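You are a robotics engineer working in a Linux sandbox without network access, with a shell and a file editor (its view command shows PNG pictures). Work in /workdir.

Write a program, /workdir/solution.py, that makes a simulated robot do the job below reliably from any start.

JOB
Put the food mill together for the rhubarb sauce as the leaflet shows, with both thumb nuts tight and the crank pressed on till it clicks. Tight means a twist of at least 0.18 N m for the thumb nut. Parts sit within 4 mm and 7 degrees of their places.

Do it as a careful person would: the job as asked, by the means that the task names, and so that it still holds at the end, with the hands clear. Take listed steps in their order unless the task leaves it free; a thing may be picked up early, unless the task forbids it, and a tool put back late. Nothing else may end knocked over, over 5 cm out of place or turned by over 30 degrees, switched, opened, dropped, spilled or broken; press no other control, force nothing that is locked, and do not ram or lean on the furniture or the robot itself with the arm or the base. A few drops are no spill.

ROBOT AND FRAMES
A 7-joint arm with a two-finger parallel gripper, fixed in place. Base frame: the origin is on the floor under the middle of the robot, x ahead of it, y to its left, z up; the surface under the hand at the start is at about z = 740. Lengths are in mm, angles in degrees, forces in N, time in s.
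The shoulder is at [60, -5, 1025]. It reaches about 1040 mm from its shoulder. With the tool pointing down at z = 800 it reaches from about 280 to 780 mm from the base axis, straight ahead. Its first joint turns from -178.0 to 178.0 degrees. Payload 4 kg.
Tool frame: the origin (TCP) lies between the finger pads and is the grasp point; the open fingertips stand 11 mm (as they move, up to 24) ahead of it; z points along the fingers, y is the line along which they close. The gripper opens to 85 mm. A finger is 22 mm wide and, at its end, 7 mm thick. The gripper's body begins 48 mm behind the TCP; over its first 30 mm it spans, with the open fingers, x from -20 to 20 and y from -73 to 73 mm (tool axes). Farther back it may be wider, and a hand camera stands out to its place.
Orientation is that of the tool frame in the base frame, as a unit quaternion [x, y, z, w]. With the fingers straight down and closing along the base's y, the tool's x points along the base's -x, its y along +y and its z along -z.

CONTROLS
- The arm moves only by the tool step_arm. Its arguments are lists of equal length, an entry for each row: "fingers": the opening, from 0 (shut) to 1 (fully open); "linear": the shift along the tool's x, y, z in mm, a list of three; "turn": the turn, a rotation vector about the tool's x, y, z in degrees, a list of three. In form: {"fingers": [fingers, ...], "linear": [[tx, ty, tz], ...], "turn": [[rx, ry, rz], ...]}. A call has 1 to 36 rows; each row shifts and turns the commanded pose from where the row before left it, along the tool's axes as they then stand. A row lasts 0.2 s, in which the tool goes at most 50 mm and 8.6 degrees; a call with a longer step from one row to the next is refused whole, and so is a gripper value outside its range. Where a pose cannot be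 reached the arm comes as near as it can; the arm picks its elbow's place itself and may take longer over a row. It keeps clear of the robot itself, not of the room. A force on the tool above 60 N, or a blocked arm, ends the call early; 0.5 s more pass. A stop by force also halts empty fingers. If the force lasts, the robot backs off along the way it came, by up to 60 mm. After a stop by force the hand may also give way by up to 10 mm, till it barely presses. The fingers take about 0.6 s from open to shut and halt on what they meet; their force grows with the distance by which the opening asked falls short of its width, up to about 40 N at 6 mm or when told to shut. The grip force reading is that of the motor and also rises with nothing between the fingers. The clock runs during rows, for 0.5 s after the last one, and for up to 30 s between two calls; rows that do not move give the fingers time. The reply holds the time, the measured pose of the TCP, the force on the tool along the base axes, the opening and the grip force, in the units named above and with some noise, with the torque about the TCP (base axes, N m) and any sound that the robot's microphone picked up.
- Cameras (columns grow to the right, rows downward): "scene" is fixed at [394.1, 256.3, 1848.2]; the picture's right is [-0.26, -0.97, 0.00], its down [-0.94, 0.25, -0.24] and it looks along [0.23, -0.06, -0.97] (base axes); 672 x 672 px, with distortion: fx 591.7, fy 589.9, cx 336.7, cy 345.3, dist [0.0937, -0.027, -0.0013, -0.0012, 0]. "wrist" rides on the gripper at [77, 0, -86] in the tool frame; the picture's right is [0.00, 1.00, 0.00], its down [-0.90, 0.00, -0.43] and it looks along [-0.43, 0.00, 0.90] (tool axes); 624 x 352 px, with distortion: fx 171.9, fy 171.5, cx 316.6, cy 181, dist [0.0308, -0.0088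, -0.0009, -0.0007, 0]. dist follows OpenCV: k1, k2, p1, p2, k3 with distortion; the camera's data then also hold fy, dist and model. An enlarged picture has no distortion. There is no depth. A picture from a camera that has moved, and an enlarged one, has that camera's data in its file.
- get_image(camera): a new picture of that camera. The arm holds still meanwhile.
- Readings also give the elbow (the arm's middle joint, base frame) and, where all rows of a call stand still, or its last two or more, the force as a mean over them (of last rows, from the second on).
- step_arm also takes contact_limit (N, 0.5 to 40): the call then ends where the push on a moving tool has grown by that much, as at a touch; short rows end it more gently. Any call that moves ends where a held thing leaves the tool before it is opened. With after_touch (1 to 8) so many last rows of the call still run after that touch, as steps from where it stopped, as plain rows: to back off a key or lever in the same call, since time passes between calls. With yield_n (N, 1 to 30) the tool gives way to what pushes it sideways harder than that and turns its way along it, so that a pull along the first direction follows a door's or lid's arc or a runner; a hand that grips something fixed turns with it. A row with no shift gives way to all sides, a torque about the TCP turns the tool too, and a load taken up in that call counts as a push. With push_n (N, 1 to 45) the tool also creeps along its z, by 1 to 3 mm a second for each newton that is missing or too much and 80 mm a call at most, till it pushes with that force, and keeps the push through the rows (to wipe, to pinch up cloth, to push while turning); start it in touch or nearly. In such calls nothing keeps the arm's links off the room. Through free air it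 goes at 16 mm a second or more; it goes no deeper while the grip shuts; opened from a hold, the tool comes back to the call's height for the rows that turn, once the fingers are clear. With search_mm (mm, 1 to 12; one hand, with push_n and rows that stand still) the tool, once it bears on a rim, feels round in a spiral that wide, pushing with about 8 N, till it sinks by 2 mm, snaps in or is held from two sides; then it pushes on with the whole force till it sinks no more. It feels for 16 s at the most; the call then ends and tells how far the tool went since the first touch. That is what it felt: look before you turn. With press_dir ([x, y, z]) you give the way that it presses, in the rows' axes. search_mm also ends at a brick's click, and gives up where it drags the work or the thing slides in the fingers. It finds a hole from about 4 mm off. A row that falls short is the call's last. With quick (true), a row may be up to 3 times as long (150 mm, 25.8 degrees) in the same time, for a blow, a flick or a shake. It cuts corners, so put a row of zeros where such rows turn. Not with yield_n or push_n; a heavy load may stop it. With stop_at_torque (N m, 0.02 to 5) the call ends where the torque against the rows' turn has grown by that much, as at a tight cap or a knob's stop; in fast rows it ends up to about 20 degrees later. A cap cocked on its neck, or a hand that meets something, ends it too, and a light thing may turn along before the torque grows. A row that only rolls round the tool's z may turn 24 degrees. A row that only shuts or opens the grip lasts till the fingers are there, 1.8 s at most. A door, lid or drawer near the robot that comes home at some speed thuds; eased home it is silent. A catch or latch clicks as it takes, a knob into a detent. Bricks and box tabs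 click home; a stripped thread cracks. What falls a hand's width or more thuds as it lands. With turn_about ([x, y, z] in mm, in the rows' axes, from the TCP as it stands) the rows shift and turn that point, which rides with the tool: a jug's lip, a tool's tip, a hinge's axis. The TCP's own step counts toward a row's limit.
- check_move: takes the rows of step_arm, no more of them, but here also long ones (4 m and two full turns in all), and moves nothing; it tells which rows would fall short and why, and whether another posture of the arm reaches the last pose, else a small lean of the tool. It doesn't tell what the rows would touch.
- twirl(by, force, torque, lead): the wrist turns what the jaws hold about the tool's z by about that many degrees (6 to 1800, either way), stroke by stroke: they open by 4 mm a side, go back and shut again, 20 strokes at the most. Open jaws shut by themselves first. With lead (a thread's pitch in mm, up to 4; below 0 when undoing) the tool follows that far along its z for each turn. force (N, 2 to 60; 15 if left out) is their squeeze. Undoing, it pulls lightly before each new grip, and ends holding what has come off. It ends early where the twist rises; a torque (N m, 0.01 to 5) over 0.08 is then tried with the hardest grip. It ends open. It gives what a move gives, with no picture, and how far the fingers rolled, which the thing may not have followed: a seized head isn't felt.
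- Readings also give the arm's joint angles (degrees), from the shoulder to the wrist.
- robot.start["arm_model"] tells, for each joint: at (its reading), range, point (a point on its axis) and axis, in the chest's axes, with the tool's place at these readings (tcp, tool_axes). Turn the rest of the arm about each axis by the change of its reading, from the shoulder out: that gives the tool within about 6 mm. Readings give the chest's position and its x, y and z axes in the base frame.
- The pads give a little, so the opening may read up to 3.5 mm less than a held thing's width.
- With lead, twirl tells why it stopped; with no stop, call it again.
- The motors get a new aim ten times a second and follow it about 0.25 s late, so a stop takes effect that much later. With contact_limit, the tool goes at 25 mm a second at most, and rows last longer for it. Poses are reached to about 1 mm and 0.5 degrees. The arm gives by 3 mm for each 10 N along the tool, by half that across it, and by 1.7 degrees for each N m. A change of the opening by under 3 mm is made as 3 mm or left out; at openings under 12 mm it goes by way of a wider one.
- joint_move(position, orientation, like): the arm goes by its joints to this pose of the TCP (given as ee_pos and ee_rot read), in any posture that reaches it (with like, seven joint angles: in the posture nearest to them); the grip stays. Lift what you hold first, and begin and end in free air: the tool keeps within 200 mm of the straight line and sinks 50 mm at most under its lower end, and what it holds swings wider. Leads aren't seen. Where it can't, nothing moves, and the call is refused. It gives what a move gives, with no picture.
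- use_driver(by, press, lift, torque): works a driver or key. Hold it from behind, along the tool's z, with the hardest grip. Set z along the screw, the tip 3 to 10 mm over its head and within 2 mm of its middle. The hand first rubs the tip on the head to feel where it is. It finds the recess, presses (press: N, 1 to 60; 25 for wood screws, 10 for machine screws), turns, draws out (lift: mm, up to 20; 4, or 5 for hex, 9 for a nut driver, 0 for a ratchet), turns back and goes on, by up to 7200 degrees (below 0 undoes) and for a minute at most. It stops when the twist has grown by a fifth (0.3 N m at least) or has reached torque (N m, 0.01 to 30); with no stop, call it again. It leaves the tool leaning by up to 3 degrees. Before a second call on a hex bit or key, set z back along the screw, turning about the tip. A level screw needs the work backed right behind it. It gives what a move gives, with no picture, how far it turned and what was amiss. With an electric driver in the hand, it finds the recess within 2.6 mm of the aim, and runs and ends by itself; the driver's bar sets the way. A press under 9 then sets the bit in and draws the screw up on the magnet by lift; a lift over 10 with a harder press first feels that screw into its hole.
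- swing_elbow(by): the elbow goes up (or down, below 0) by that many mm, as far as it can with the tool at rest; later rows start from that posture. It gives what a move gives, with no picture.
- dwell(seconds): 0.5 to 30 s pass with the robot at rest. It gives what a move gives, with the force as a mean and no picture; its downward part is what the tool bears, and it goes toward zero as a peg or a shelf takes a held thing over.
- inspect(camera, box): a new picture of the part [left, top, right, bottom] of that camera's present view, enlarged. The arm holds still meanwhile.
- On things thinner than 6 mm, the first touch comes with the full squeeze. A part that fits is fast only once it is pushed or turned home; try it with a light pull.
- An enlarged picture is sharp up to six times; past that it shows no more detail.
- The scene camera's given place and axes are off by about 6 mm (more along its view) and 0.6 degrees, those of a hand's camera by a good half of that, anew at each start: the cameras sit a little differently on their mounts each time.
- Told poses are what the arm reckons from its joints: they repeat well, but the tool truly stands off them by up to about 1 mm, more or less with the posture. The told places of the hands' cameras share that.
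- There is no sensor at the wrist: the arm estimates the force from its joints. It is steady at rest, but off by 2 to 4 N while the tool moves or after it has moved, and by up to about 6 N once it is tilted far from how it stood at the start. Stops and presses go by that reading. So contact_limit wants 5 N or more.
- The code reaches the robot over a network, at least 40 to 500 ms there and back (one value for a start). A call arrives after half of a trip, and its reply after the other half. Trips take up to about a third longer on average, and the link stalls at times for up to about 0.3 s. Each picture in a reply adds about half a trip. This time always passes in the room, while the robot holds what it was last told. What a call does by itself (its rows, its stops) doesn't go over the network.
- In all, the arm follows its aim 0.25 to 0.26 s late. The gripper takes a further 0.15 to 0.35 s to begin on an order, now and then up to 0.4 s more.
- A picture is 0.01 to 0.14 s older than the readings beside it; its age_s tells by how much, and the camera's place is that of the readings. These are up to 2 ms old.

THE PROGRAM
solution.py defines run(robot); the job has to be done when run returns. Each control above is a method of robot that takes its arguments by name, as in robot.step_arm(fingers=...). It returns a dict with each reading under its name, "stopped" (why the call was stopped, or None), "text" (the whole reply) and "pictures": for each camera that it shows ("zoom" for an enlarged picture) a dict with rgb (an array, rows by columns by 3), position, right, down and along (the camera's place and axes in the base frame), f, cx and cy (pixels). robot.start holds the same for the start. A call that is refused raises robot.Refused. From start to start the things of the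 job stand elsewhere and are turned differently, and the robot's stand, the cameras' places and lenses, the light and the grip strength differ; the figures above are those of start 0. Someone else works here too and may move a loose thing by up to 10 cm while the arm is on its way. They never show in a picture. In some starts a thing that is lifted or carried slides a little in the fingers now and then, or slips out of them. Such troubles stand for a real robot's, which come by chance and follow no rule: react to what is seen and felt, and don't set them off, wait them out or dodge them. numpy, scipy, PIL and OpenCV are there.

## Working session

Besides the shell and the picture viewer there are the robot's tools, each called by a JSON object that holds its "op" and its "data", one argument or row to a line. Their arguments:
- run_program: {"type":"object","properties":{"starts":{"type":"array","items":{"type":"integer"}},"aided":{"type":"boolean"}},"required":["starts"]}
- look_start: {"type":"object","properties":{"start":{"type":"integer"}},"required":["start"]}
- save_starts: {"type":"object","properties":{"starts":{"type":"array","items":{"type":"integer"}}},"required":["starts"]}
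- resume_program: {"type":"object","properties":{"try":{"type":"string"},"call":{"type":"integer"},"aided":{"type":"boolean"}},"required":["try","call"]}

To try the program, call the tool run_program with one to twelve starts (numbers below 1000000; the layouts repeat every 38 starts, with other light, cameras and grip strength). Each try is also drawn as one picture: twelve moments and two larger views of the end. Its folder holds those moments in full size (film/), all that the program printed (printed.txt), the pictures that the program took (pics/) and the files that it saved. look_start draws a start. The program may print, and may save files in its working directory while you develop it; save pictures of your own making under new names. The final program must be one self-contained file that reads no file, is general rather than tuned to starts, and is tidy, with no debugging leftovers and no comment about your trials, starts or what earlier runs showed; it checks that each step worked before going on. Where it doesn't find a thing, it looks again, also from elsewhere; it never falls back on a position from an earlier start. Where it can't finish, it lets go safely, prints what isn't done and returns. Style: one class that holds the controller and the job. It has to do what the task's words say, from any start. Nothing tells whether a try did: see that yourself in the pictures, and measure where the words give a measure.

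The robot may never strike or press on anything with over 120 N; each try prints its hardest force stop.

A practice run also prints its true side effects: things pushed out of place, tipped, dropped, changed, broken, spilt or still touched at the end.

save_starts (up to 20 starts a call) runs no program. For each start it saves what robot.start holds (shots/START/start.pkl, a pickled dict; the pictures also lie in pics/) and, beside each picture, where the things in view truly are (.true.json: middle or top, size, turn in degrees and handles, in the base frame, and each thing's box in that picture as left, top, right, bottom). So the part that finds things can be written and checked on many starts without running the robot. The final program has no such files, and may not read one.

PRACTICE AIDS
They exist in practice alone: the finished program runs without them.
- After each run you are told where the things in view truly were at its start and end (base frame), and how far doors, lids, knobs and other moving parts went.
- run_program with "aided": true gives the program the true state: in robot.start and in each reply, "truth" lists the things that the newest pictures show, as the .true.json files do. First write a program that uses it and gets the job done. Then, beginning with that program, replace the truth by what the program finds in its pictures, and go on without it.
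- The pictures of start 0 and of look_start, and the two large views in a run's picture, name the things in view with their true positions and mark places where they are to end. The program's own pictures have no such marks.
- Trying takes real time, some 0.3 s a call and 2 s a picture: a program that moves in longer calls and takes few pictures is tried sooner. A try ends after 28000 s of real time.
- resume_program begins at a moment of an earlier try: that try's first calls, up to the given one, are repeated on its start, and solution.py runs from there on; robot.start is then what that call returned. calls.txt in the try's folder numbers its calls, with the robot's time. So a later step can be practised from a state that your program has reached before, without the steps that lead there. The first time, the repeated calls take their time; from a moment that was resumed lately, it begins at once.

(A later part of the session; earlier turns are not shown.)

```bash
cd /workdir && cat src/g_mill.py | head -520
```

```text
# ---------------------------------------------------------------- the controller and the job

class FoodMill:
    """Finds the parts, plans holds and paths, and assembles the mill.  A step that goes wrong raises
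    RuntimeError; it is then begun anew from what the cameras show."""

    def __init__(self, robot):
        self.robot, self.reply = robot, robot.start
        self.aim, self.asked_opening = self.tool, 85.0
        self.lenses = robot.start["pictures"]
        self.wrist_mount = inv(self.tool) @ self.camera_pose(self.lenses["wrist"])
        self.corrections = {"wrist": np.eye(4), "scene": np.eye(4)}
        self.things, self.refuted = [], []
        self.held, self.in_hand = None, None
        self.wall, self.clicked = -320.0, False

    # ------------------------------------------------------------ what stands where

    def fitted(self, kind):
        return [t for t in self.things if t.kind is kind and t.fitted]

    def loose(self, kind):
        return [t for t in self.things if t.kind is kind and not t.fitted and t is not self.held]

    def forget(self, *things):
        self.things = [t for t in self.things if all(t is not other for other in things)]

    @property
    def mill(self):
        """The part by which the whole mill is best seen."""
        return (self.fitted(PAN) or self.fitted(STAND))[0]

    def move_mill(self, D):
        for thing in self.things:
            if thing.fitted:
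                thing.T = D @ thing.T

    def places(self, step):
        """The poses that the step's part may take; in a far mill the bridge must point somewhat at the robot."""
        base = self.fitted(step.base)[0].T
        if step.kind is not PAN and step.base is not STAND:
            base = pose(base[:3, 3], rotvec(self.mill.T))
        poses, span = [base @ pose(step.at, yaw * Z) for yaw in step.yaws], (base[:3, 3] - SHOULDER) * [1, 1, 0]
        return [T for T in poses if step.kind is not PAN or norm(span) < 665 or abs(T[:3, 0] @ unit(span)) > 0.3]

    # ------------------------------------------------------------ moving

    @property
    def tool(self):
        return pose(self.reply["ee_pos"], Rotation.from_quat(self.reply["ee_rot"]).as_rotvec(degrees=True))

    @property
    def opening(self):
        return float(np.clip(self.reply["width"], 0, 85))

    def note(self, reply, aim):
        """Takes in the reply to a move that was to end at aim; tells why it stopped early, if it did."""
        self.reply = reply
        self.clicked |= any(sound in str(reply.get("heard")) for sound in ("snap", "click"))
        self.aim = self.tool if reply["stopped"] or aim is None else aim
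        return reply["stopped"]

    def follow(self, poses, **options):
        """One row for each pose."""
        pivot = pose(options.get("turn_about", (0, 0, 0)))
        for first in range(0, len(poses), 36):
            chunk = poses[first:first + 36]
            steps = [inv(A @ pivot) @ B @ pivot for A, B in zip([self.aim] + chunk, chunk)]
            stopped = self.note(self.robot.step_arm(
                fingers=[self.asked_opening / 85] * len(steps), linear=[D[:3, 3].round(4).tolist() for D in steps],
                turn=[rotvec(D).round(4).tolist() for D in steps], **options), chunk[-1])
            if stopped:
                return stopped
        return None

    def glide(self, goal, speed=100.0, **options):
        """Goes straight to the goal at speed mm a second."""
        D = inv(self.aim) @ goal
        n = int(max(norm(D[:3, 3]) / (0.2 * speed), norm(rotvec(D)) / 8)) + 1
        return self.follow([between(self.aim, goal, (i + 1) / n) for i in range(n)], **options)

    def set_fingers(self, opening):
        self.asked_opening = float(opening)
        self.follow([self.aim] * 2)

    def obstacles(self, without=None):
        clouds = [apply(t.T, t.kind.shape.cloud) for t in self.things if t is not without and t is not self.held]
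        return cKDTree(np.concatenate(clouds + [np.zeros((1, 3))]))

    def load(self):
        return apply(self.in_hand, self.held.kind.shape.cloud[::3]) if self.held else None

    def clearance(self, T, opening, obstacles, load=None):
        """The least gap, up to 35, between the room and the hand at T with the points load in it."""
        gripper = hand(round(opening))
        corners = np.r_[apply(T, np.r_[gripper.cloud, CAMERA_BOX.cloud]), [wrist_of(T) - 70 * Y]]
        points = apply(inv(T), obstacles.data)
        points = points[(np.abs(points - [30, 0, -130]) < [105, 110, 190]).all(1)]
        gap = min(35, *corners.min(0)[1:] - [self.wall, TABLE], box_gap(np.r_[gripper.boxes, CAMERA_BOX.boxes], points))
        if load is not None:
            points = apply(T, load)
            gap = min(gap, points[:, 2].min() - TABLE, obstacles.query(points, distance_upper_bound=35)[0].min())
        return gap

    def raised(self, T, level):
        """T lifted to the level, away from a near wall, and drawn in toward the shoulder as far as that takes."""
        lift = max(level - T[2, 3], 0)
        room = min(T[1, 3] - 30, wrist_of(T)[1]) - self.wall
        T = shifted(T, [0, np.clip(110 - room, 0, max(lift - 24, 0) / 2), lift])
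        for _ in range(40):
            span = wrist_of(T) - SHOULDER
            if posture(T) is not None or norm(span[:2]) < 300:
                break
            T = shifted(T, -8 * unit(span * [1, 1, 0]))
        return T

    def route(self, goal):
        """Poses that lead to the goal through free air when the joints go evenly from one to the next."""
        obstacles, load = self.obstacles(), self.load()
        ends = [(T[:3, 3], self.clearance(T, self.opening, obstacles, load)) for T in (self.tool, goal)]

        def free(A, qa, B, qb):
            offset = A[:3, 3] - tool_at(qa)[:3, 3]
            for s in spread(max(np.abs(qb - qa).max() * 3, norm(B[:3, 3] - A[:3, 3])), 14):
                T = shifted(tool_at(qa + s * (qb - qa)), (1 - s) * offset)
                need = min(25 if self.held else 33, *[gap - 3 + 0.15 * norm(T[:3, 3] - at) for at, gap in ends])
                if self.clearance(T, self.opening, obstacles, load) < need:
                    return False
            return True

        def ladder(T, q):
            rungs = [self.raised(T, level) for level in range(840, 1200, 50) if level > T[2, 3] + 15]
            return [(T, q)] + [(P, up) for P in rungs if (up := posture(P)) is not None and free(T, q, P, up)]

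        start, end = (self.tool, np.array(self.reply["joint angles"])), (goal, posture(goal))
        if end[1] is None:
            raise RuntimeError("the hand cannot reach there")
        if free(*start, *end):
            return [goal]
        pairs = itertools.product(ladder(*start), ladder(*end))
        for a, b in sorted(pairs, key=lambda pair: sum((T[2, 3] - TABLE) ** 2 for T, _ in pair)):
            if free(*a, *b):
                return [T for T, _ in (a, b) if T is not start[0] and T is not goal] + [goal]
        raise RuntimeError("no free way for the hand")

    def swing(self, T, q):
        """Goes by the joints to the pose T in the posture q, in halves where the way bends much or is refused.
        A part is carried slowly, row by row."""
        now = np.array(self.reply["joint angles"])
        A, half, B = (tool_at(now + s * (q - now)) for s in (0, 0.5, 1))
        if norm((half - (A + B) / 2)[:3, 3]) > 40 or self.held and np.abs(q - now).max() > 90:
            self.swing(half, (now + q) / 2)
            return self.swing(T, q)
        rows = int(max(norm((B - A)[:3, 3]) / 16, np.abs(q - now).sum() / 8))
        if self.held and rows > 1:
            errors = inv(A) @ self.aim, inv(B) @ T
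            poses = [tool_at(now + s * (q - now)) @ between(*errors, s) for s in np.linspace(0, 1, rows + 2)[1:]]
            if stopped := self.follow(poses):
                raise RuntimeError(stopped)
        try:
            stopped = self.note(self.robot.joint_move(
                position=T[:3, 3].tolist(), orientation=Rotation.from_matrix(T[:3, :3]).as_quat().tolist(),
                like=q.tolist()), T)
        except self.robot.Refused:
            stopped = self.glide(T, contact_limit=15)
        left = np.abs(q - self.reply["joint angles"]).max()
        if stopped or norm(T[:3, 3] - self.tool[:3, 3]) > 10 or left > max(40, 0.8 * np.abs(q - now).max()):
            raise RuntimeError(stopped or "the arm did not get there")

    def travel(self, goal):
        for T in self.route(goal):
            self.swing(T, posture(T))
        self.note(self.robot.dwell(seconds=0.5), self.aim)

    def rise(self):
        """Takes the hand straight up till it and its load are in free air."""
        obstacles, load = self.obstacles(), self.load()
        poses = []
        for height in range(8, 130, 8):
            poses.append(self.raised(self.aim, self.aim[2, 3] + height) if height > 16 else shifted(self.aim, height * Z))
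            if height > 30 and self.clearance(poses[-1], self.opening, obstacles, load) > 16:
                break
        if stopped := self.follow(poses):
            raise RuntimeError(stopped)

    def park(self):
        """Takes the arm out of the scene camera's way."""
        high = self.raised(self.tool, 1000)
        if self.tool[2, 3] < 980 and posture(high) is not None:
            self.travel(high)
        self.travel(pose([40, 340, 1060], 95 * Z) @ spin(180, X))

    # ------------------------------------------------------------ looking

    @staticmethod
    def camera_pose(picture):
        return frame(picture["position"], picture["down"], picture["along"])

    def eye(self, camera, tool=None):
        told = (self.camera_pose(self.lenses[camera]) if camera == "scene"
                else (self.tool if tool is None else tool) @ self.wrist_mount)
        return told @ self.corrections[camera]

    def enlarge(self, camera, low, high):
        picture = self.robot.inspect(camera=camera, box=[int(v) for v in (*low, *high)])["pictures"]["zoom"]
        return Record(rgb=picture["rgb"], T=self.camera_pose(picture) @ self.corrections[camera], f=picture["f"],
                      centre=np.array([picture["cx"], picture["cy"]]), camera=camera, fields={},
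                      doubt=0.25 if camera == "wrist" else 1.5, others=[(hand(round(self.opening)), self.tool)])

    def zoom(self, camera, points, margin):
        """An enlarged view of the points with a margin round them."""
        lens = self.lenses[camera]
        local = apply(inv(self.eye(camera)), np.reshape(points, (-1, 3)))
        flat = np.clip(local / np.maximum(local[:, 2:], 20), -2, 2) * [1, 1, 0] + Z
        matrix = np.array([[lens["f"], 0, lens["cx"]], [0, lens.get("fy", lens["f"]), lens["cy"]], Z])
        pixels = cv2.projectPoints(flat, 0 * Z, 0 * Z, matrix, np.array(lens.get("dist", [0] * 5), float))[0][:, 0]
        pad, size = margin * lens["f"] / max(local[:, 2].mean(), 20), lens["rgb"].shape[1::-1]
        low, high = np.clip(pixels.min(0) - pad, 0, size), np.clip(pixels.max(0) + pad, 0, size)
        if (high - low).min() < 8:
            raise RuntimeError(f"the {camera} camera cannot see there")
        return self.enlarge(camera, low, high)

    def tiles(self, camera):
        """Enlarged views that together cover what the camera sees of the work area."""
        lens = self.lenses[camera]
        size = np.array(lens["rgb"].shape[1::-1])
        whole = Record(T=self.eye(camera), f=lens["f"], centre=np.array([lens["cx"], lens["cy"]]))
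        for cell in itertools.product(range(4), repeat=2):
            low, high = (np.clip(np.add(cell, k) * size / 4 + 4 * k - 2, 0, size) for k in (0, 1))
            ground = on_level(whole, list(itertools.product(*zip(low, high))), BOARD)
            if (ground.max(0) > WORK_AREA[0] - 1).all() and (ground.min(0) < WORK_AREA[1] + 1).all():
                yield self.enlarge(camera, low, high)

    def find(self, kind, count, tiles, plan):
        """The likeliest things of this kind in the pictures; a place that has misled before counts for less."""
        def merit(thing):
            return thing.merit - 0.2 * sum(t.kind is kind and mismatch(kind, t.T, thing.T)[0] < 15 for t in self.refuted)

        return sorted(candidates(kind, tiles, plan, count, self.loose(PAN_BOARD)), key=merit, reverse=True)[:count]

    def find_setting(self, tiles, plan):
        """Finds the leaflet, the two boards, the wall beside them, and the stand."""
        for leaflet in self.find(LEAFLET, 1, tiles, plan):
            self.forget(*self.loose(LEAFLET))
            self.things.append(leaflet)
            strike_out(plan, apply(leaflet.T, LEAFLET.shape.cloud), 14)
        boards = sorted(self.find(PARTS_BOARD, 2, tiles, plan), key=lambda t: t.T[1, 3])
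        if len(boards) == 2 and boards[1].T[1, 3] - boards[0].T[1, 3] > 400:
            self.forget(*self.loose(PARTS_BOARD), *self.loose(PAN_BOARD))
            for thing, kind in zip(boards, (PARTS_BOARD, PAN_BOARD)):
                level = pose([*thing.T[:2, 3], TABLE], rotvec(thing.T) * Z)
                thing.kind, thing.T = kind, fit(kind, level, thing.views, (5, 5, 0.01, 0.001, 0.001, 2))[0]
            self.things += boards
            self.wall = boards[0].T[1, 3] - 300
        for seen in self.find(STAND, 1, tiles, plan):
            if not self.fitted(STAND):
                seen.fitted = True
                self.things.append(seen)
            old = self.fitted(STAND)[0].T
            new = pose([*seen.T[:2, 3], old[2, 3]], rotvec(old)) @ spin(wrap(rotvec(inv(old) @ seen.T)[2], 120))
            if seen.sure and max(mismatch(STAND, new, old)) > 4:
                self.move_mill(new @ inv(old))

    def survey(self, camera="scene", only=None):
        """Looks over the table for all the things that are not yet in the mill, or for one kind only."""
        if camera == "scene":
            self.park()
        tiles = list(self.tiles(camera))
        plan = plan_view(tiles)
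        if only is None:
            self.find_setting(tiles, plan)
        ground = on_level(plan, np.argwhere(plan.open[::5, ::5])[:, ::-1] * 5, BOARD)
        covered = hidden(hand(round(self.opening)), *(apply(inv(self.tool), p) for p in (ground, plan.T[:3, 3])))
        for parts_board in self.loose(PARTS_BOARD):
            covered |= (np.abs(ground - parts_board.T[:3, 3] - TABLE_MIDDLE) > TABLE_REACH).any(1)
        strike_out(plan, ground[covered], 4)
        for thing in self.things:
            if thing.fitted or thing.kind is LEAFLET or only and thing.kind is not only and thing.kind.radius < 150:
                strike_out(plan, apply(thing.T, thing.kind.shape.cloud), 14 if thing.kind is LEAFLET else 5)
        for kind, count in INVENTORY:
            old = self.loose(kind)
            count += len(old) - sum(t.kind is kind for t in self.things)
            for pan_board in self.loose(PAN_BOARD) if kind is NUT else ():
                strike_out(plan, apply(pan_board.T, HOLDERS + 10 * Z), 10)
            if count and (only or kind) is kind:
                found = self.find(kind, count, tiles, plan)
                found += [t for t in old if all(mismatch(kind, t.T, new.T)[0] > 35 for new in found)]
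                self.forget(*old)
                for thing in found[:count]:
                    self.things.append(thing)
                    strike_out(plan, apply(thing.T, kind.shape.cloud), 4)

    def spot(self, kind):
        """A loose part of this kind; if none is known it is sought with the scene camera, then with the hand's."""
        if not self.loose(kind):
            self.survey()
        for x, y in ((430, 420), (600, 330), (600, -20), (430, -20)):
            if not self.loose(kind):
                self.travel(pose([x, y, 1060], -12 * Y) @ spin(180, X))
                self.survey("wrist", kind)
        if not self.loose(kind):
            raise RuntimeError(f"the {kind.name} is nowhere to be seen")
        return self.loose(kind)[0]

    def screens(self, part, eye, tool):
        """The things that may stand between the eye and the part, with their poses."""
        middle, out = apply(part.T, part.kind.middle), []
        for thing in self.things:
            T = tool @ self.in_hand if thing is self.held else thing.T
            aside = norm(np.cross(apply(T, thing.kind.middle) - middle, unit(eye - middle)))
            if thing is not part and thing.kind.radius < 150 and aside < thing.kind.radius + part.kind.radius:
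                out.append((thing.kind.shape, T))
        return out

    def view_of(self, part, camera="wrist", margin=12):
        least = (45 if camera == "scene" else 30) - part.kind.radius
        view = self.zoom(camera, apply(part.T, part.kind.shape.cloud[::5]), max(margin, least))
        view.others += self.screens(part, view.T[:3, 3], self.tool)
        return view

    def outlook(self, part):
        """A pose of the hand that shows much of the part, from another side than its views so far."""
        kind, obstacles, load = part.kind, self.obstacles(), self.load()
        middle = apply(part.T, kind.middle)
        base = pose(middle, bearing(middle - SHOULDER) * Z)
        ahead, options = 85 + 0.9 * kind.radius + (2 * self.held.kind.radius if self.held else 0), []
        for lean, roll, aside in itertools.product((0, 15, 30, 45), range(-135, 136, 45), (-0.4, 0, 0.4)):
            T = base @ spin(-lean, Y) @ spin(roll) @ spin(180, X) @ pose([-45 - 50 * bool(self.held), aside * ahead, -ahead])
            q = posture(T)
            if q is not None:
                sight = self.eye("wrist", T)[:3, 3] - middle
                apart = min([angle_between(sight, v.T[:3, 3] - middle) for v in part.views], default=35)
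                options.append((0.5 * lean + np.abs(q - self.reply["joint angles"]).max() / 8 + 3 * max(32 - apart, 0)
                                + abs(angle_between(sight, Z) - 20), T))
        best = (np.inf, None)
        for cost, T in sorted(options, key=lambda option: option[0]):
            if cost < best[0] and self.clearance(T, self.opening, obstacles, load) > 20:
                eye = self.eye("wrist", T)[:3, 3]
                seen = len(contours(kind.shape, part.T, eye, self.screens(part, eye, T))[0])
                cost += 100 * (1 - seen / len(contours(kind.shape, part.T, eye)[0]))
                best = min(best, (cost, T), key=lambda option: option[0])
        if best[1] is None:
            raise RuntimeError(f"no place from which to look at the {kind.name}")
        return best[1]

    def look_at(self, *parts):
        """Takes two views of each of the parts, which stand close together, with the hand's camera."""
        for part in parts:
            part.views = []
        for _ in range(2):
            self.travel(self.outlook(parts[0]))
            for part in parts:
                part.views.append(self.view_of(part))

    def measure(self, part, slack=(10,) * 6, search=False):
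        """The part's pose in its views, or None if it is not there.  With search, every way in which it
        may lie is tried."""
        kind, middle = part.kind, apply(part.T, part.kind.middle)

        def best_of(guesses):
            return max((fit(kind, T, part.views, slack, reaches) for T in guesses
                        for reaches in ((6, 5, 4, 3, 2, 1.2, 0.8), (2, 1.5, 1, 0.8))), key=lambda pair: pair[1])

        T, share = best_of([part.T])
        for turns, enough in ((rest_turns, 0.75 if kind.radius > 20 else 1), (all_turns, kind.proof * (not part.fitted))):
            if search and share < enough:
                T, share = best_of([T] + [guess for view in part.views
                                          for guess, _ in recognise(kind, view, middle, turns(kind), 14)])
        if tilt_of(T) < (7 if kind.radius < 20 else 1.5):
            T = with_axis(T @ pose(kind.middle), Z) @ pose(-kind.middle)
        return T if share > kind.proof else None

    def locate(self, kind):
        for _ in range(3):
            part = self.spot(kind)
            self.look_at(part)
            T = self.measure(part, search=True)
            self.forget(part)
            if T is not None:
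                part.T = T
                self.things.append(part)
                return part
            self.refuted.append(part)
            self.survey()
        raise RuntimeError(f"the {kind.name} is not where it seems to be")

    def locate_mill(self):
        """Measures where the mill stands, and the paddle in it, which has some play."""
        for _ in range(3):
            if self.fitted(STAND):
                mill = self.mill
                self.look_at(mill, *self.fitted(PADDLE))
                T = self.measure(mill, (10, 10, 1, 0.02, 0.02, 5), True)
                if T is not None:
                    turn = wrap(rotvec(inv(mill.T) @ T)[2], mill.kind.period)
                    self.move_mill(with_axis(pose(T[:3, 3], rotvec(mill.T)), Z) @ spin(turn) @ inv(mill.T))
                    for paddle in self.fitted(PADDLE):
                        if (T := self.measure(paddle, (2, 2, 0.1, 0.02, 0.02, 10))) is not None:
                            paddle.T = T
                    return
            self.survey()
        raise RuntimeError("the mill is not to be seen on its stand")

    def calibrate_cameras(self):
        """Works out how the cameras sit on their mounts, with the sieve's holes as the target."""
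        self.survey()
        disc = self.spot(DISC)
        sightings, obstacles = [(self.view_of(disc, "scene"), disc.T)], self.obstacles()
        for roll, lean, at in ((135, 0, (20, 0, 200)), (70, 30, (40, 0, 130)), (45, 0, (20, 30, 100)),
                               (-45, 0, (20, 0, 90)), (-70, 30, (40, 0, 130)), (-135, 0, (20, -50, 160))):
            middle = apply(disc.T, DISC.middle)
            poses = [pose(middle, bearing(middle - SHOULDER) * Z) @ spin(-lean - more, Y) @ spin(roll) @ spin(180, X)
                     @ pose(-back * Z - at) for back in (0, 40) for more in (0, -10, 10, 20, 30)]
            poses = [T for T in poses if posture(T) is not None and self.clearance(T, self.opening, obstacles) > 30]
            if poses:
                self.travel(poses[0])
                leeway = 70 if len(sightings) == 1 else 25
                view = self.view_of(disc, margin=leeway)
                T, share = recognise(DISC, view, middle, rest_turns(DISC), leeway)[0]
                if len(sightings) == 1:
                    if share < 0.55:
                        self.refuted.append(disc)
                        raise RuntimeError("the sieve disc is not where it seems to be")
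                    offset = (T - disc.T)[:3, 3] * [1, 1, 0]
                    for thing in self.things:
                        thing.T = shifted(thing.T, offset)
                    obstacles = self.obstacles()
                sightings.append((view, T))
        corrections = calibrate(sightings, disc.T)
        if corrections is None:
            raise RuntimeError("the views of the sieve disc do not agree")
        self.park()
        self.corrections, self.things = corrections, []

    def check_mill(self):
        """Looks from where the hand is whether the mill still stands where it stood."""
        mill, view = self.mill, self.view_of(self.mill)
        view.doubt = 0.01
        T, share = max((fit(mill.kind, mill.T, [view], (5, 5, 0.01, 0.001, 0.001, 3), reaches)
                        for reaches in ((5, 3, 2, 1.2, 0.8), (1.5, 1, 0.8))), key=lambda pair: pair[1])
        return share > 0.4 and max(mismatch(mill.kind, T, mill.T)) < 2.5

    def holding(self):
        return self.opening > max(self.held.grip.width - 7, 1.0)

    def see_hold(self):
        """Makes sure that the part is in the fingers, and measures how it sits there; tells whether it could."""
        part, kind = self.held, self.held.kind
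        if not self.holding():
            raise RuntimeError(f"the {kind.name} is not in the fingers")
        part.T = self.tool @ self.in_hand
        view, pads = self.view_of(part), self.tool @ pose(14 * Z)
        view.doubt = 0.01
        if kind is BOWL or kind is PAN:
            slack = (0.1, 1, 2, 4, 6, 3)
        else:
            slack = (0.03, 0.05, 2, 0.2, 0.3 if kind.radius < 20 else 6, 1)
        starts = [pads @ pose(slide * Z, swing * Y) @ inv(pads) @ part.T
                  for slide, swing in ((0, 0), (4, 0), (8, 0), (0, -8), (0, 8))]
        fits = [fit(kind, T, [view], slack, (3, 2, 1.2, 0.8, 0.5), part.T, pads) for T in starts]
        T, share = max(fits, key=lambda pair: pair[1] + 0.02 * (pair is fits[0]))
        if share > 0.45:
            part.T, self.in_hand = T, inv(self.tool) @ T
        return share > 0.45

    def check_hold(self):
        if not self.see_hold():
            name = self.held.kind.name
            self.set_down()
            raise RuntimeError(f"the {name} did not sit in the fingers as it should")

    # ------------------------------------------------------------ taking and setting down

    def ease(self, T, opening, retreat, obstacles, gap=0.8):
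        """The cost of working with the hand at T and leaving by retreat; inf where it cannot."""
        poses = [shifted(T, s * retreat) for s in (0, 0.25, 0.5, 1)]
        postures = [posture(P) for P in poses]
        if any(q is None for q in postures) or np.abs(postures[0] - postures[-1]).max() > 40:
            return np.inf
        room = min(self.clearance(P, opening, obstacles) for P in poses)
        if room < gap:
            return np.inf
        stretch = max(norm(wrist_of(P) - SHOULDER) for P in poses)
        return (lean_cost(T) + max(stretch - 705, 0) + 4 * max(3 - room, 0) + max(abs(postures[0][6]) - 110, 0) / 5
                + max(30 - postures[0][5], 0))

    def best_goal(self, goals, G, width, rise, obstacles, twists=(0,)):
        """The (cost, index) of the goal at which a part in the hold G is most easily set down and twisted."""
        best = (np.inf, None)
        for i, goal in enumerate(goals):
            cost = lean_cost(goal @ G)
            for twist in twists:
                if cost < best[0] - 1:
                    cost = max(cost, self.ease(goal @ spin(-twist) @ G, width + 12, rise * Z, obstacles))
            if cost < best[0] - 1:
                best = (cost, i)
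        return best

    def plan_hold(self, part, grips, goals, rise, twists=(0,)):
        """The easiest grip that takes the part from where it lies to one of the goals, or None."""
        kind, obstacles, placings = part.kind, self.obstacles(part), {}
        options = [(g.cost + lean_cost(T @ g.G) + lean_cost(goals[0] @ g.G), T, g)
                   for T in like_poses(kind, part.T) for g in grips]
        best = (np.inf, None, None)
        for least, T, g in sorted(options, key=lambda option: option[0]):
            T = T @ g.G
            if least >= best[0] - 1:
                break
            if tilt_of(T) < 95 or box_gap(hand(round(g.width + 6)).boxes, apply(inv(g.G), kind.shape.cloud)) < 1.2:
                continue
            cost = g.cost + self.ease(T, g.width + 13, -45 * T[:3, 2], obstacles, 1.2)
            if cost < best[0]:
                G = g.G if kind.period else spin(-bearing(g.G[:3, 1])) @ g.G
                key = tuple(G.round(1).ravel())
                if key not in placings:
                    placings[key] = self.best_goal(goals, G, g.width, rise, obstacles, twists)[0]
                if cost + placings[key] < best[0]:
                    best = (cost + placings[key], T @ inv(G), Record(**vars(g) | {"G": G}))
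```

```bash
cd /workdir && sed -n 520,800p src/g_mill.py
```

```text
                    best = (cost + placings[key], T @ inv(G), Record(**vars(g) | {"G": G}))
        if best[2]:
            part.T = best[1]
        return best[2]

    def take(self, part, grip):
        kind = part.kind
        self.set_fingers(grip.width + 13)
        self.travel(part.T @ grip.G @ pose(-45 * Z))
        view = self.view_of(part)
        view.doubt = 0.01
        T, share = fit(kind, part.T, [view], (1, 1, 0.03, 0.01, 0.01, 0.01), (2, 1.2, 0.8))
        if share < kind.proof - 0.1:
            raise RuntimeError(f"the {kind.name} is no longer where it was")
        part.T = T
        if self.glide(T @ grip.G, 25, contact_limit=9):
            raise RuntimeError(f"the fingers met something on their way to the {kind.name}")
        in_hand = inv(self.tool) @ T
        in_hand[1, 3] -= (in_hand @ grip.G)[1, 3]
        self.set_fingers(0)
        self.held, self.in_hand, part.grip, part.tries = part, in_hand, grip, 0
        self.rise()
        self.check_hold()

    def let_go(self):
        part = self.held
        part.T = self.tool @ self.in_hand
        self.set_fingers(part.grip.width + 12)
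        self.held = None
        if part.kind is BOWL or part.kind is PAN:
            self.glide(self.aim @ pose(-45 * Z), 60)
        else:
            self.rise()

    def free_spots(self, part):
        """Points on the boards that are well away from edges and other things."""
        points = self.obstacles(part).data
        clutter = cKDTree(points[points[:, 2] > BOARD + 2, :2])
        grid = [[x, y, 8] for x in range(-100, 101, 25) for y in range(-80, 81, 20)]
        spots = np.reshape([apply(t.T, grid) for t in self.loose(PARTS_BOARD) + self.loose(PAN_BOARD)], (-1, 3))
        room = clutter.query(spots[:, :2])[0]
        cost = (np.abs(np.linalg.norm((spots - SHOULDER)[:, :2], axis=1) - 540) / 4 - np.minimum(room, 110)
                + np.linalg.norm(spots - part.T[:3, 3], axis=1) / 20)
        chosen = []
        for i in np.argsort(cost):
            if room[i] > part.kind.radius + 15 and all(norm(spots[i] - other) > 90 for other in chosen):
                chosen.append(spots[i])
        return chosen[:3]

    def rests(self, part):
        """Lists of poses in which the part can be left on a board: upright, then on its side, top to the robot."""
        kind, spots = part.kind, self.free_spots(part)
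        if not spots:
            raise RuntimeError(f"no room to set the {kind.name} down")
        upright = [(spot, spin(yaw)) for spot in spots for yaw in range(0, 360, 20)]
        sides = ([spin(-90) @ spin(80, X), spin(90) @ spin(-80, X)] if kind is CRANK else
                 [spin(-90, Y) @ spin(roll) for roll in (90, 270)] if kind.radius < 45 else [])
        lying = [(spot, spin(bearing(spot - SHOULDER) + yaw) @ side)
                 for spot in spots for yaw in (-15, -45, 15, -75) for side in sides]
        return [[resting(kind, *pair) for pair in pairs] for pairs in (upright, lying) if pairs]

    def set_down(self):
        """Leaves the held part on a board; by feel alone if it cannot be seen how it sits in the fingers."""
        part = self.held
        for goals in self.rests(part):
            index = self.best_goal(goals, part.grip.G, part.grip.width, 40, self.obstacles())[1]
            if index is not None:
                self.travel(shifted(goals[index], 35 * Z) @ inv(self.in_hand))
                for height, speed in ((5, 25), (-0.6, 6)) if self.see_hold() else ((0, 10),):
                    if self.glide(shifted(goals[index], height * Z) @ inv(self.in_hand), speed, contact_limit=7):
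                        break
                return self.let_go()
        raise RuntimeError(f"no way to set the {part.kind.name} down")

    def pick(self, step):
        """Gets the step's part into a hold that suits its place, setting it down anew on the way if need be."""
        kind = step.kind
        for _ in range(4):
            part = self.locate(kind)
            grip = self.plan_hold(part, fitting_grips(kind), self.places(step), step.clear + 20, twists_of(kind))
            if grip:
                return self.take(part, grip)
            grips = (self.plan_hold(part, righting_grips(kind), goals, 40) for goals in self.rests(part))
            if not (grip := next(filter(None, grips), None)):
                break
            self.take(part, grip)
            self.set_down()
        raise RuntimeError(f"no way to take hold of the {kind.name}")

    # ------------------------------------------------------------ the job

    def insert(self, step):
        """Lowers the held part into its place, and feels for the way in where it meets a rim."""
        kind, grip = step.kind, self.held.grip
        index = self.best_goal(self.places(step), grip.G, grip.width, step.clear + 18, self.obstacles(), twists_of(kind))[1]
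        if index is None:
            self.set_down()
            raise RuntimeError(f"this hold on the {kind.name} no longer suits its place")

        def over(height):
            return self.places(step)[index] @ pose(height * Z) @ inv(self.in_hand)

        def gap():
            return (self.tool @ self.in_hand - self.places(step)[index])[2, 3]

        self.travel(over(step.clear + 18))
        if not self.check_mill():
            self.locate_mill()
            self.travel(over(step.clear + 18))
        self.check_hold()
        self.glide(over(step.clear + 12), 25)
        self.clicked = False
        if not self.glide(over(step.entry + 4), 20, contact_limit=8):
            self.glide(over(-2), 6, contact_limit=7)
        for aside in [0 * X] + [r * heading(a) for r in (1.2, 2.4) for a in (0, 180, 60, 240, 120, 300)]:
            if not 2.5 < gap() < step.entry + 5 or not self.holding():
                break
            self.follow([over(gap() + 1.5), shifted(over(gap() + 2), aside)])
            self.glide(shifted(over(-2), aside), 6, contact_limit=8)
        if gap() > 2.5 or not self.holding():
            raise RuntimeError(f"the {kind.name} did not go in")

    def twist(self, axis, angle):
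        """Turns the hand clockwise about the upright through the point axis, following the thread;
        gives the angle that it came to."""
        start, turns = self.aim, np.linspace(0, angle, int(abs(angle) / 8.4) + 2)[1:]
        self.follow([pose(axis - THREAD_PITCH * a / 360 * Z, -a * Z) @ pose(-axis) @ start for a in turns],
                    turn_about=apply(inv(start), axis).round(3).tolist())
        return -rotvec(self.aim @ inv(start))[2]

    def stroke(self, nut, start, angle):
        """One turn of a nut and back.  Gives the twist that it took: the fall in torque as the fingers open."""
        def torque():
            lever = np.cross(axis - self.reply["ee_pos"], self.reply["contact_force"]) / 1000
            return self.reply["ft_torque"][2] - lever[2]

        axis = nut.T[:3, 3]
        if norm((self.tool - start)[:2, 3]) > 0.9 or not np.allclose(self.aim, start, atol=0.01):
            self.swing(start, posture(start))
        self.set_fingers(21 if angle > 45 else 0)
        if self.opening < 22.6 and self.reply["gripper_force"] < 5 or self.opening < 18:
            raise RuntimeError("the thumb nut is not between the fingers")
        angle = self.twist(axis, angle)
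        nut.turned += angle
        loaded = torque()
        self.set_fingers(37)
        taken = loaded - torque()
        self.twist(axis, -angle)
        return taken

    def plan_strokes(self, nut):
        """The pose from which the hand turns the nut, and how far it can turn from there."""
        obstacles, goals = self.obstacles(nut), [nut.T @ spin(yaw) for yaw in range(0, 360, 15)]
        for sweep in (120, 90, 60):
            plans = [(*self.best_goal(goals, g.G, 25, 30, obstacles, range(0, sweep + 1, 30)), g)
                     for g in stem_grips(10 * Z, 25, (5, 2), 40, [0])]
            _, index, grip = min(plans, key=lambda plan: plan[0] + plan[2].cost)
            if index is not None:
                return goals[index] @ grip.G, sweep
        raise RuntimeError("no way to turn the thumb nut")

    def tighten(self, nut, level):
        """Runs the nut down to the level in long strokes, then goes on in short ones till it takes the full twist."""
        nut.T = pose([*nut.T[:2, 3], level])
        start, sweep = self.plan_strokes(nut)
        self.set_fingers(37)
        self.travel(shifted(start, 30 * Z))
        if self.glide(start, 25, contact_limit=9):
            raise RuntimeError("the fingers met something on their way to the thumb nut")
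        taken, hard = 0, 0
        for _ in range(THREAD_TURNS * 360 // sweep + 30):
            left = THREAD_TURNS * 360 - nut.turned
            taken = self.stroke(nut, start, min(14 + 4 * hard, 40) if taken > SEATED else np.clip(left, 30, sweep))
            hard += taken > SEATED and left < sweep
            if taken > TIGHT - 0.01 * np.clip(hard - 3, 0, 6):
                return self.rise()
        raise RuntimeError("the thumb nut does not come tight")

    def press(self, crank):
        """Presses on the crank's hub with the shut fingers, harder and harder, till it clicks."""
        obstacles = self.obstacles()
        poses = [crank.T @ g.G @ pose(9 * np.sign(g.pitch) * X) for g in stem_grips(18 * Z, 0, [0], 20, range(0, 360, 30))]
        cost, T = min(((self.ease(shifted(T, 4 * Z), 0, 26 * Z, obstacles), T) for T in poses), key=lambda pair: pair[0])
        if cost == np.inf:
            raise RuntimeError("no way to press on the crank")
        self.set_fingers(0)
        self.travel(shifted(T, 30 * Z))
        self.glide(shifted(T, 3 * Z), 25, contact_limit=8)
        while not self.clicked and self.reply["contact_force"][2] < 48 and self.tool[2, 3] > T[2, 3] - 12:
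            if self.glide(shifted(self.aim, -2 * Z), 10):
                break
        self.rise()
        if not self.clicked:
            raise RuntimeError("the crank did not click")

    def confirm(self, part, goals):
        """Looks whether the part sits at one of the goals."""
        kind = part.kind
        part.T = min(goals, key=lambda goal: norm(rotvec(inv(goal) @ part.T)))
        self.look_at(part)
        T = self.measure(part)
        if T is None and (T := self.measure(part, search=True)) is None:
            self.forget(part)
            raise RuntimeError(f"the {kind.name} is not to be seen in its place")
        distance, angle = mismatch(kind, T, part.T)
        if kind is NUT:
            distance = norm((T - part.T)[:2, 3]) - 2
        part.T, part.fitted = T, distance < 3.8 and angle < (6.5 if kind.radius > 20 else 20)
        if not part.fitted:
            raise RuntimeError(f"the {kind.name} does not sit right")

    def do_step(self, step):
        kind = step.kind
        if self.held and self.held.tries > 1:
            self.set_down()
        self.locate_mill()
        part = next((t for t in self.fitted(kind) if t.step is step), None)
        if not part:
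            if not self.held:
                self.pick(step)
            part = self.held
            part.step, part.tries, part.turned = step, part.tries + 1, 0
            self.insert(step)
            if kind is NUT:
                self.glide(shifted(self.aim, np.clip(self.reply["contact_force"][2] - 5, -4, 4) * 0.3 * Z))
                part.turned = self.twist((self.aim @ self.in_hand)[:3, 3], max(twists_of(NUT)))
            self.let_go()
        sunk = THREAD_PITCH * min(part.turned / 360, THREAD_TURNS)
        self.confirm(part, [shifted(T, -sunk * Z) for T in self.places(step)])
        if kind is NUT:
            level = self.places(step)[0][2, 3] - THREAD_PITCH * THREAD_TURNS - 0.5
            self.tighten(part, level)
            self.confirm(part, [part.T])
            if part.T[2, 3] > level + 2:
                part.turned = 360 * (THREAD_TURNS - (part.T[2, 3] - level - 1) / THREAD_PITCH)
                raise RuntimeError("the thumb nut is not down on the bridge")
        if kind is CRANK and not self.clicked:
            self.press(part)

    def recover(self):
        """Frees the hand after something went wrong, and looks where things are if a part was lost."""
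        lost = self.held and not self.holding()
        if lost:
            self.forget(self.held)
            self.held = None
        if not self.held and self.asked_opening < self.opening - 1:
            self.set_fingers(min(self.opening + 12, 85))
        self.rise()
        if lost:
            self.survey()

    def persist(self, action, *arguments):
        """Tries the action a few times; tells whether it came off."""
        for attempt in range(6):
            try:
                if attempt:
                    self.recover()
                action(*arguments)
                return True
            except (RuntimeError, self.robot.Refused) as trouble:
                print(f"Setback: {trouble}")
        return False

    def withdraw(self):
        if self.held:
            self.set_down()
        self.park()

    def assemble(self):
        to_do = list(STEPS)
        if all(self.persist(action) for action in (self.calibrate_cameras, self.survey, self.locate_mill)):
            while to_do and self.persist(self.do_step, to_do[0]):
                to_do.pop(0)
        if to_do:
            self.persist(self.recover)
        self.persist(self.withdraw)
        print("Not done: " + ", ".join(s.kind.name for s in to_do) if to_do else "The food mill is put together.")


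def run(robot):
    FoodMill(robot).assemble()
```

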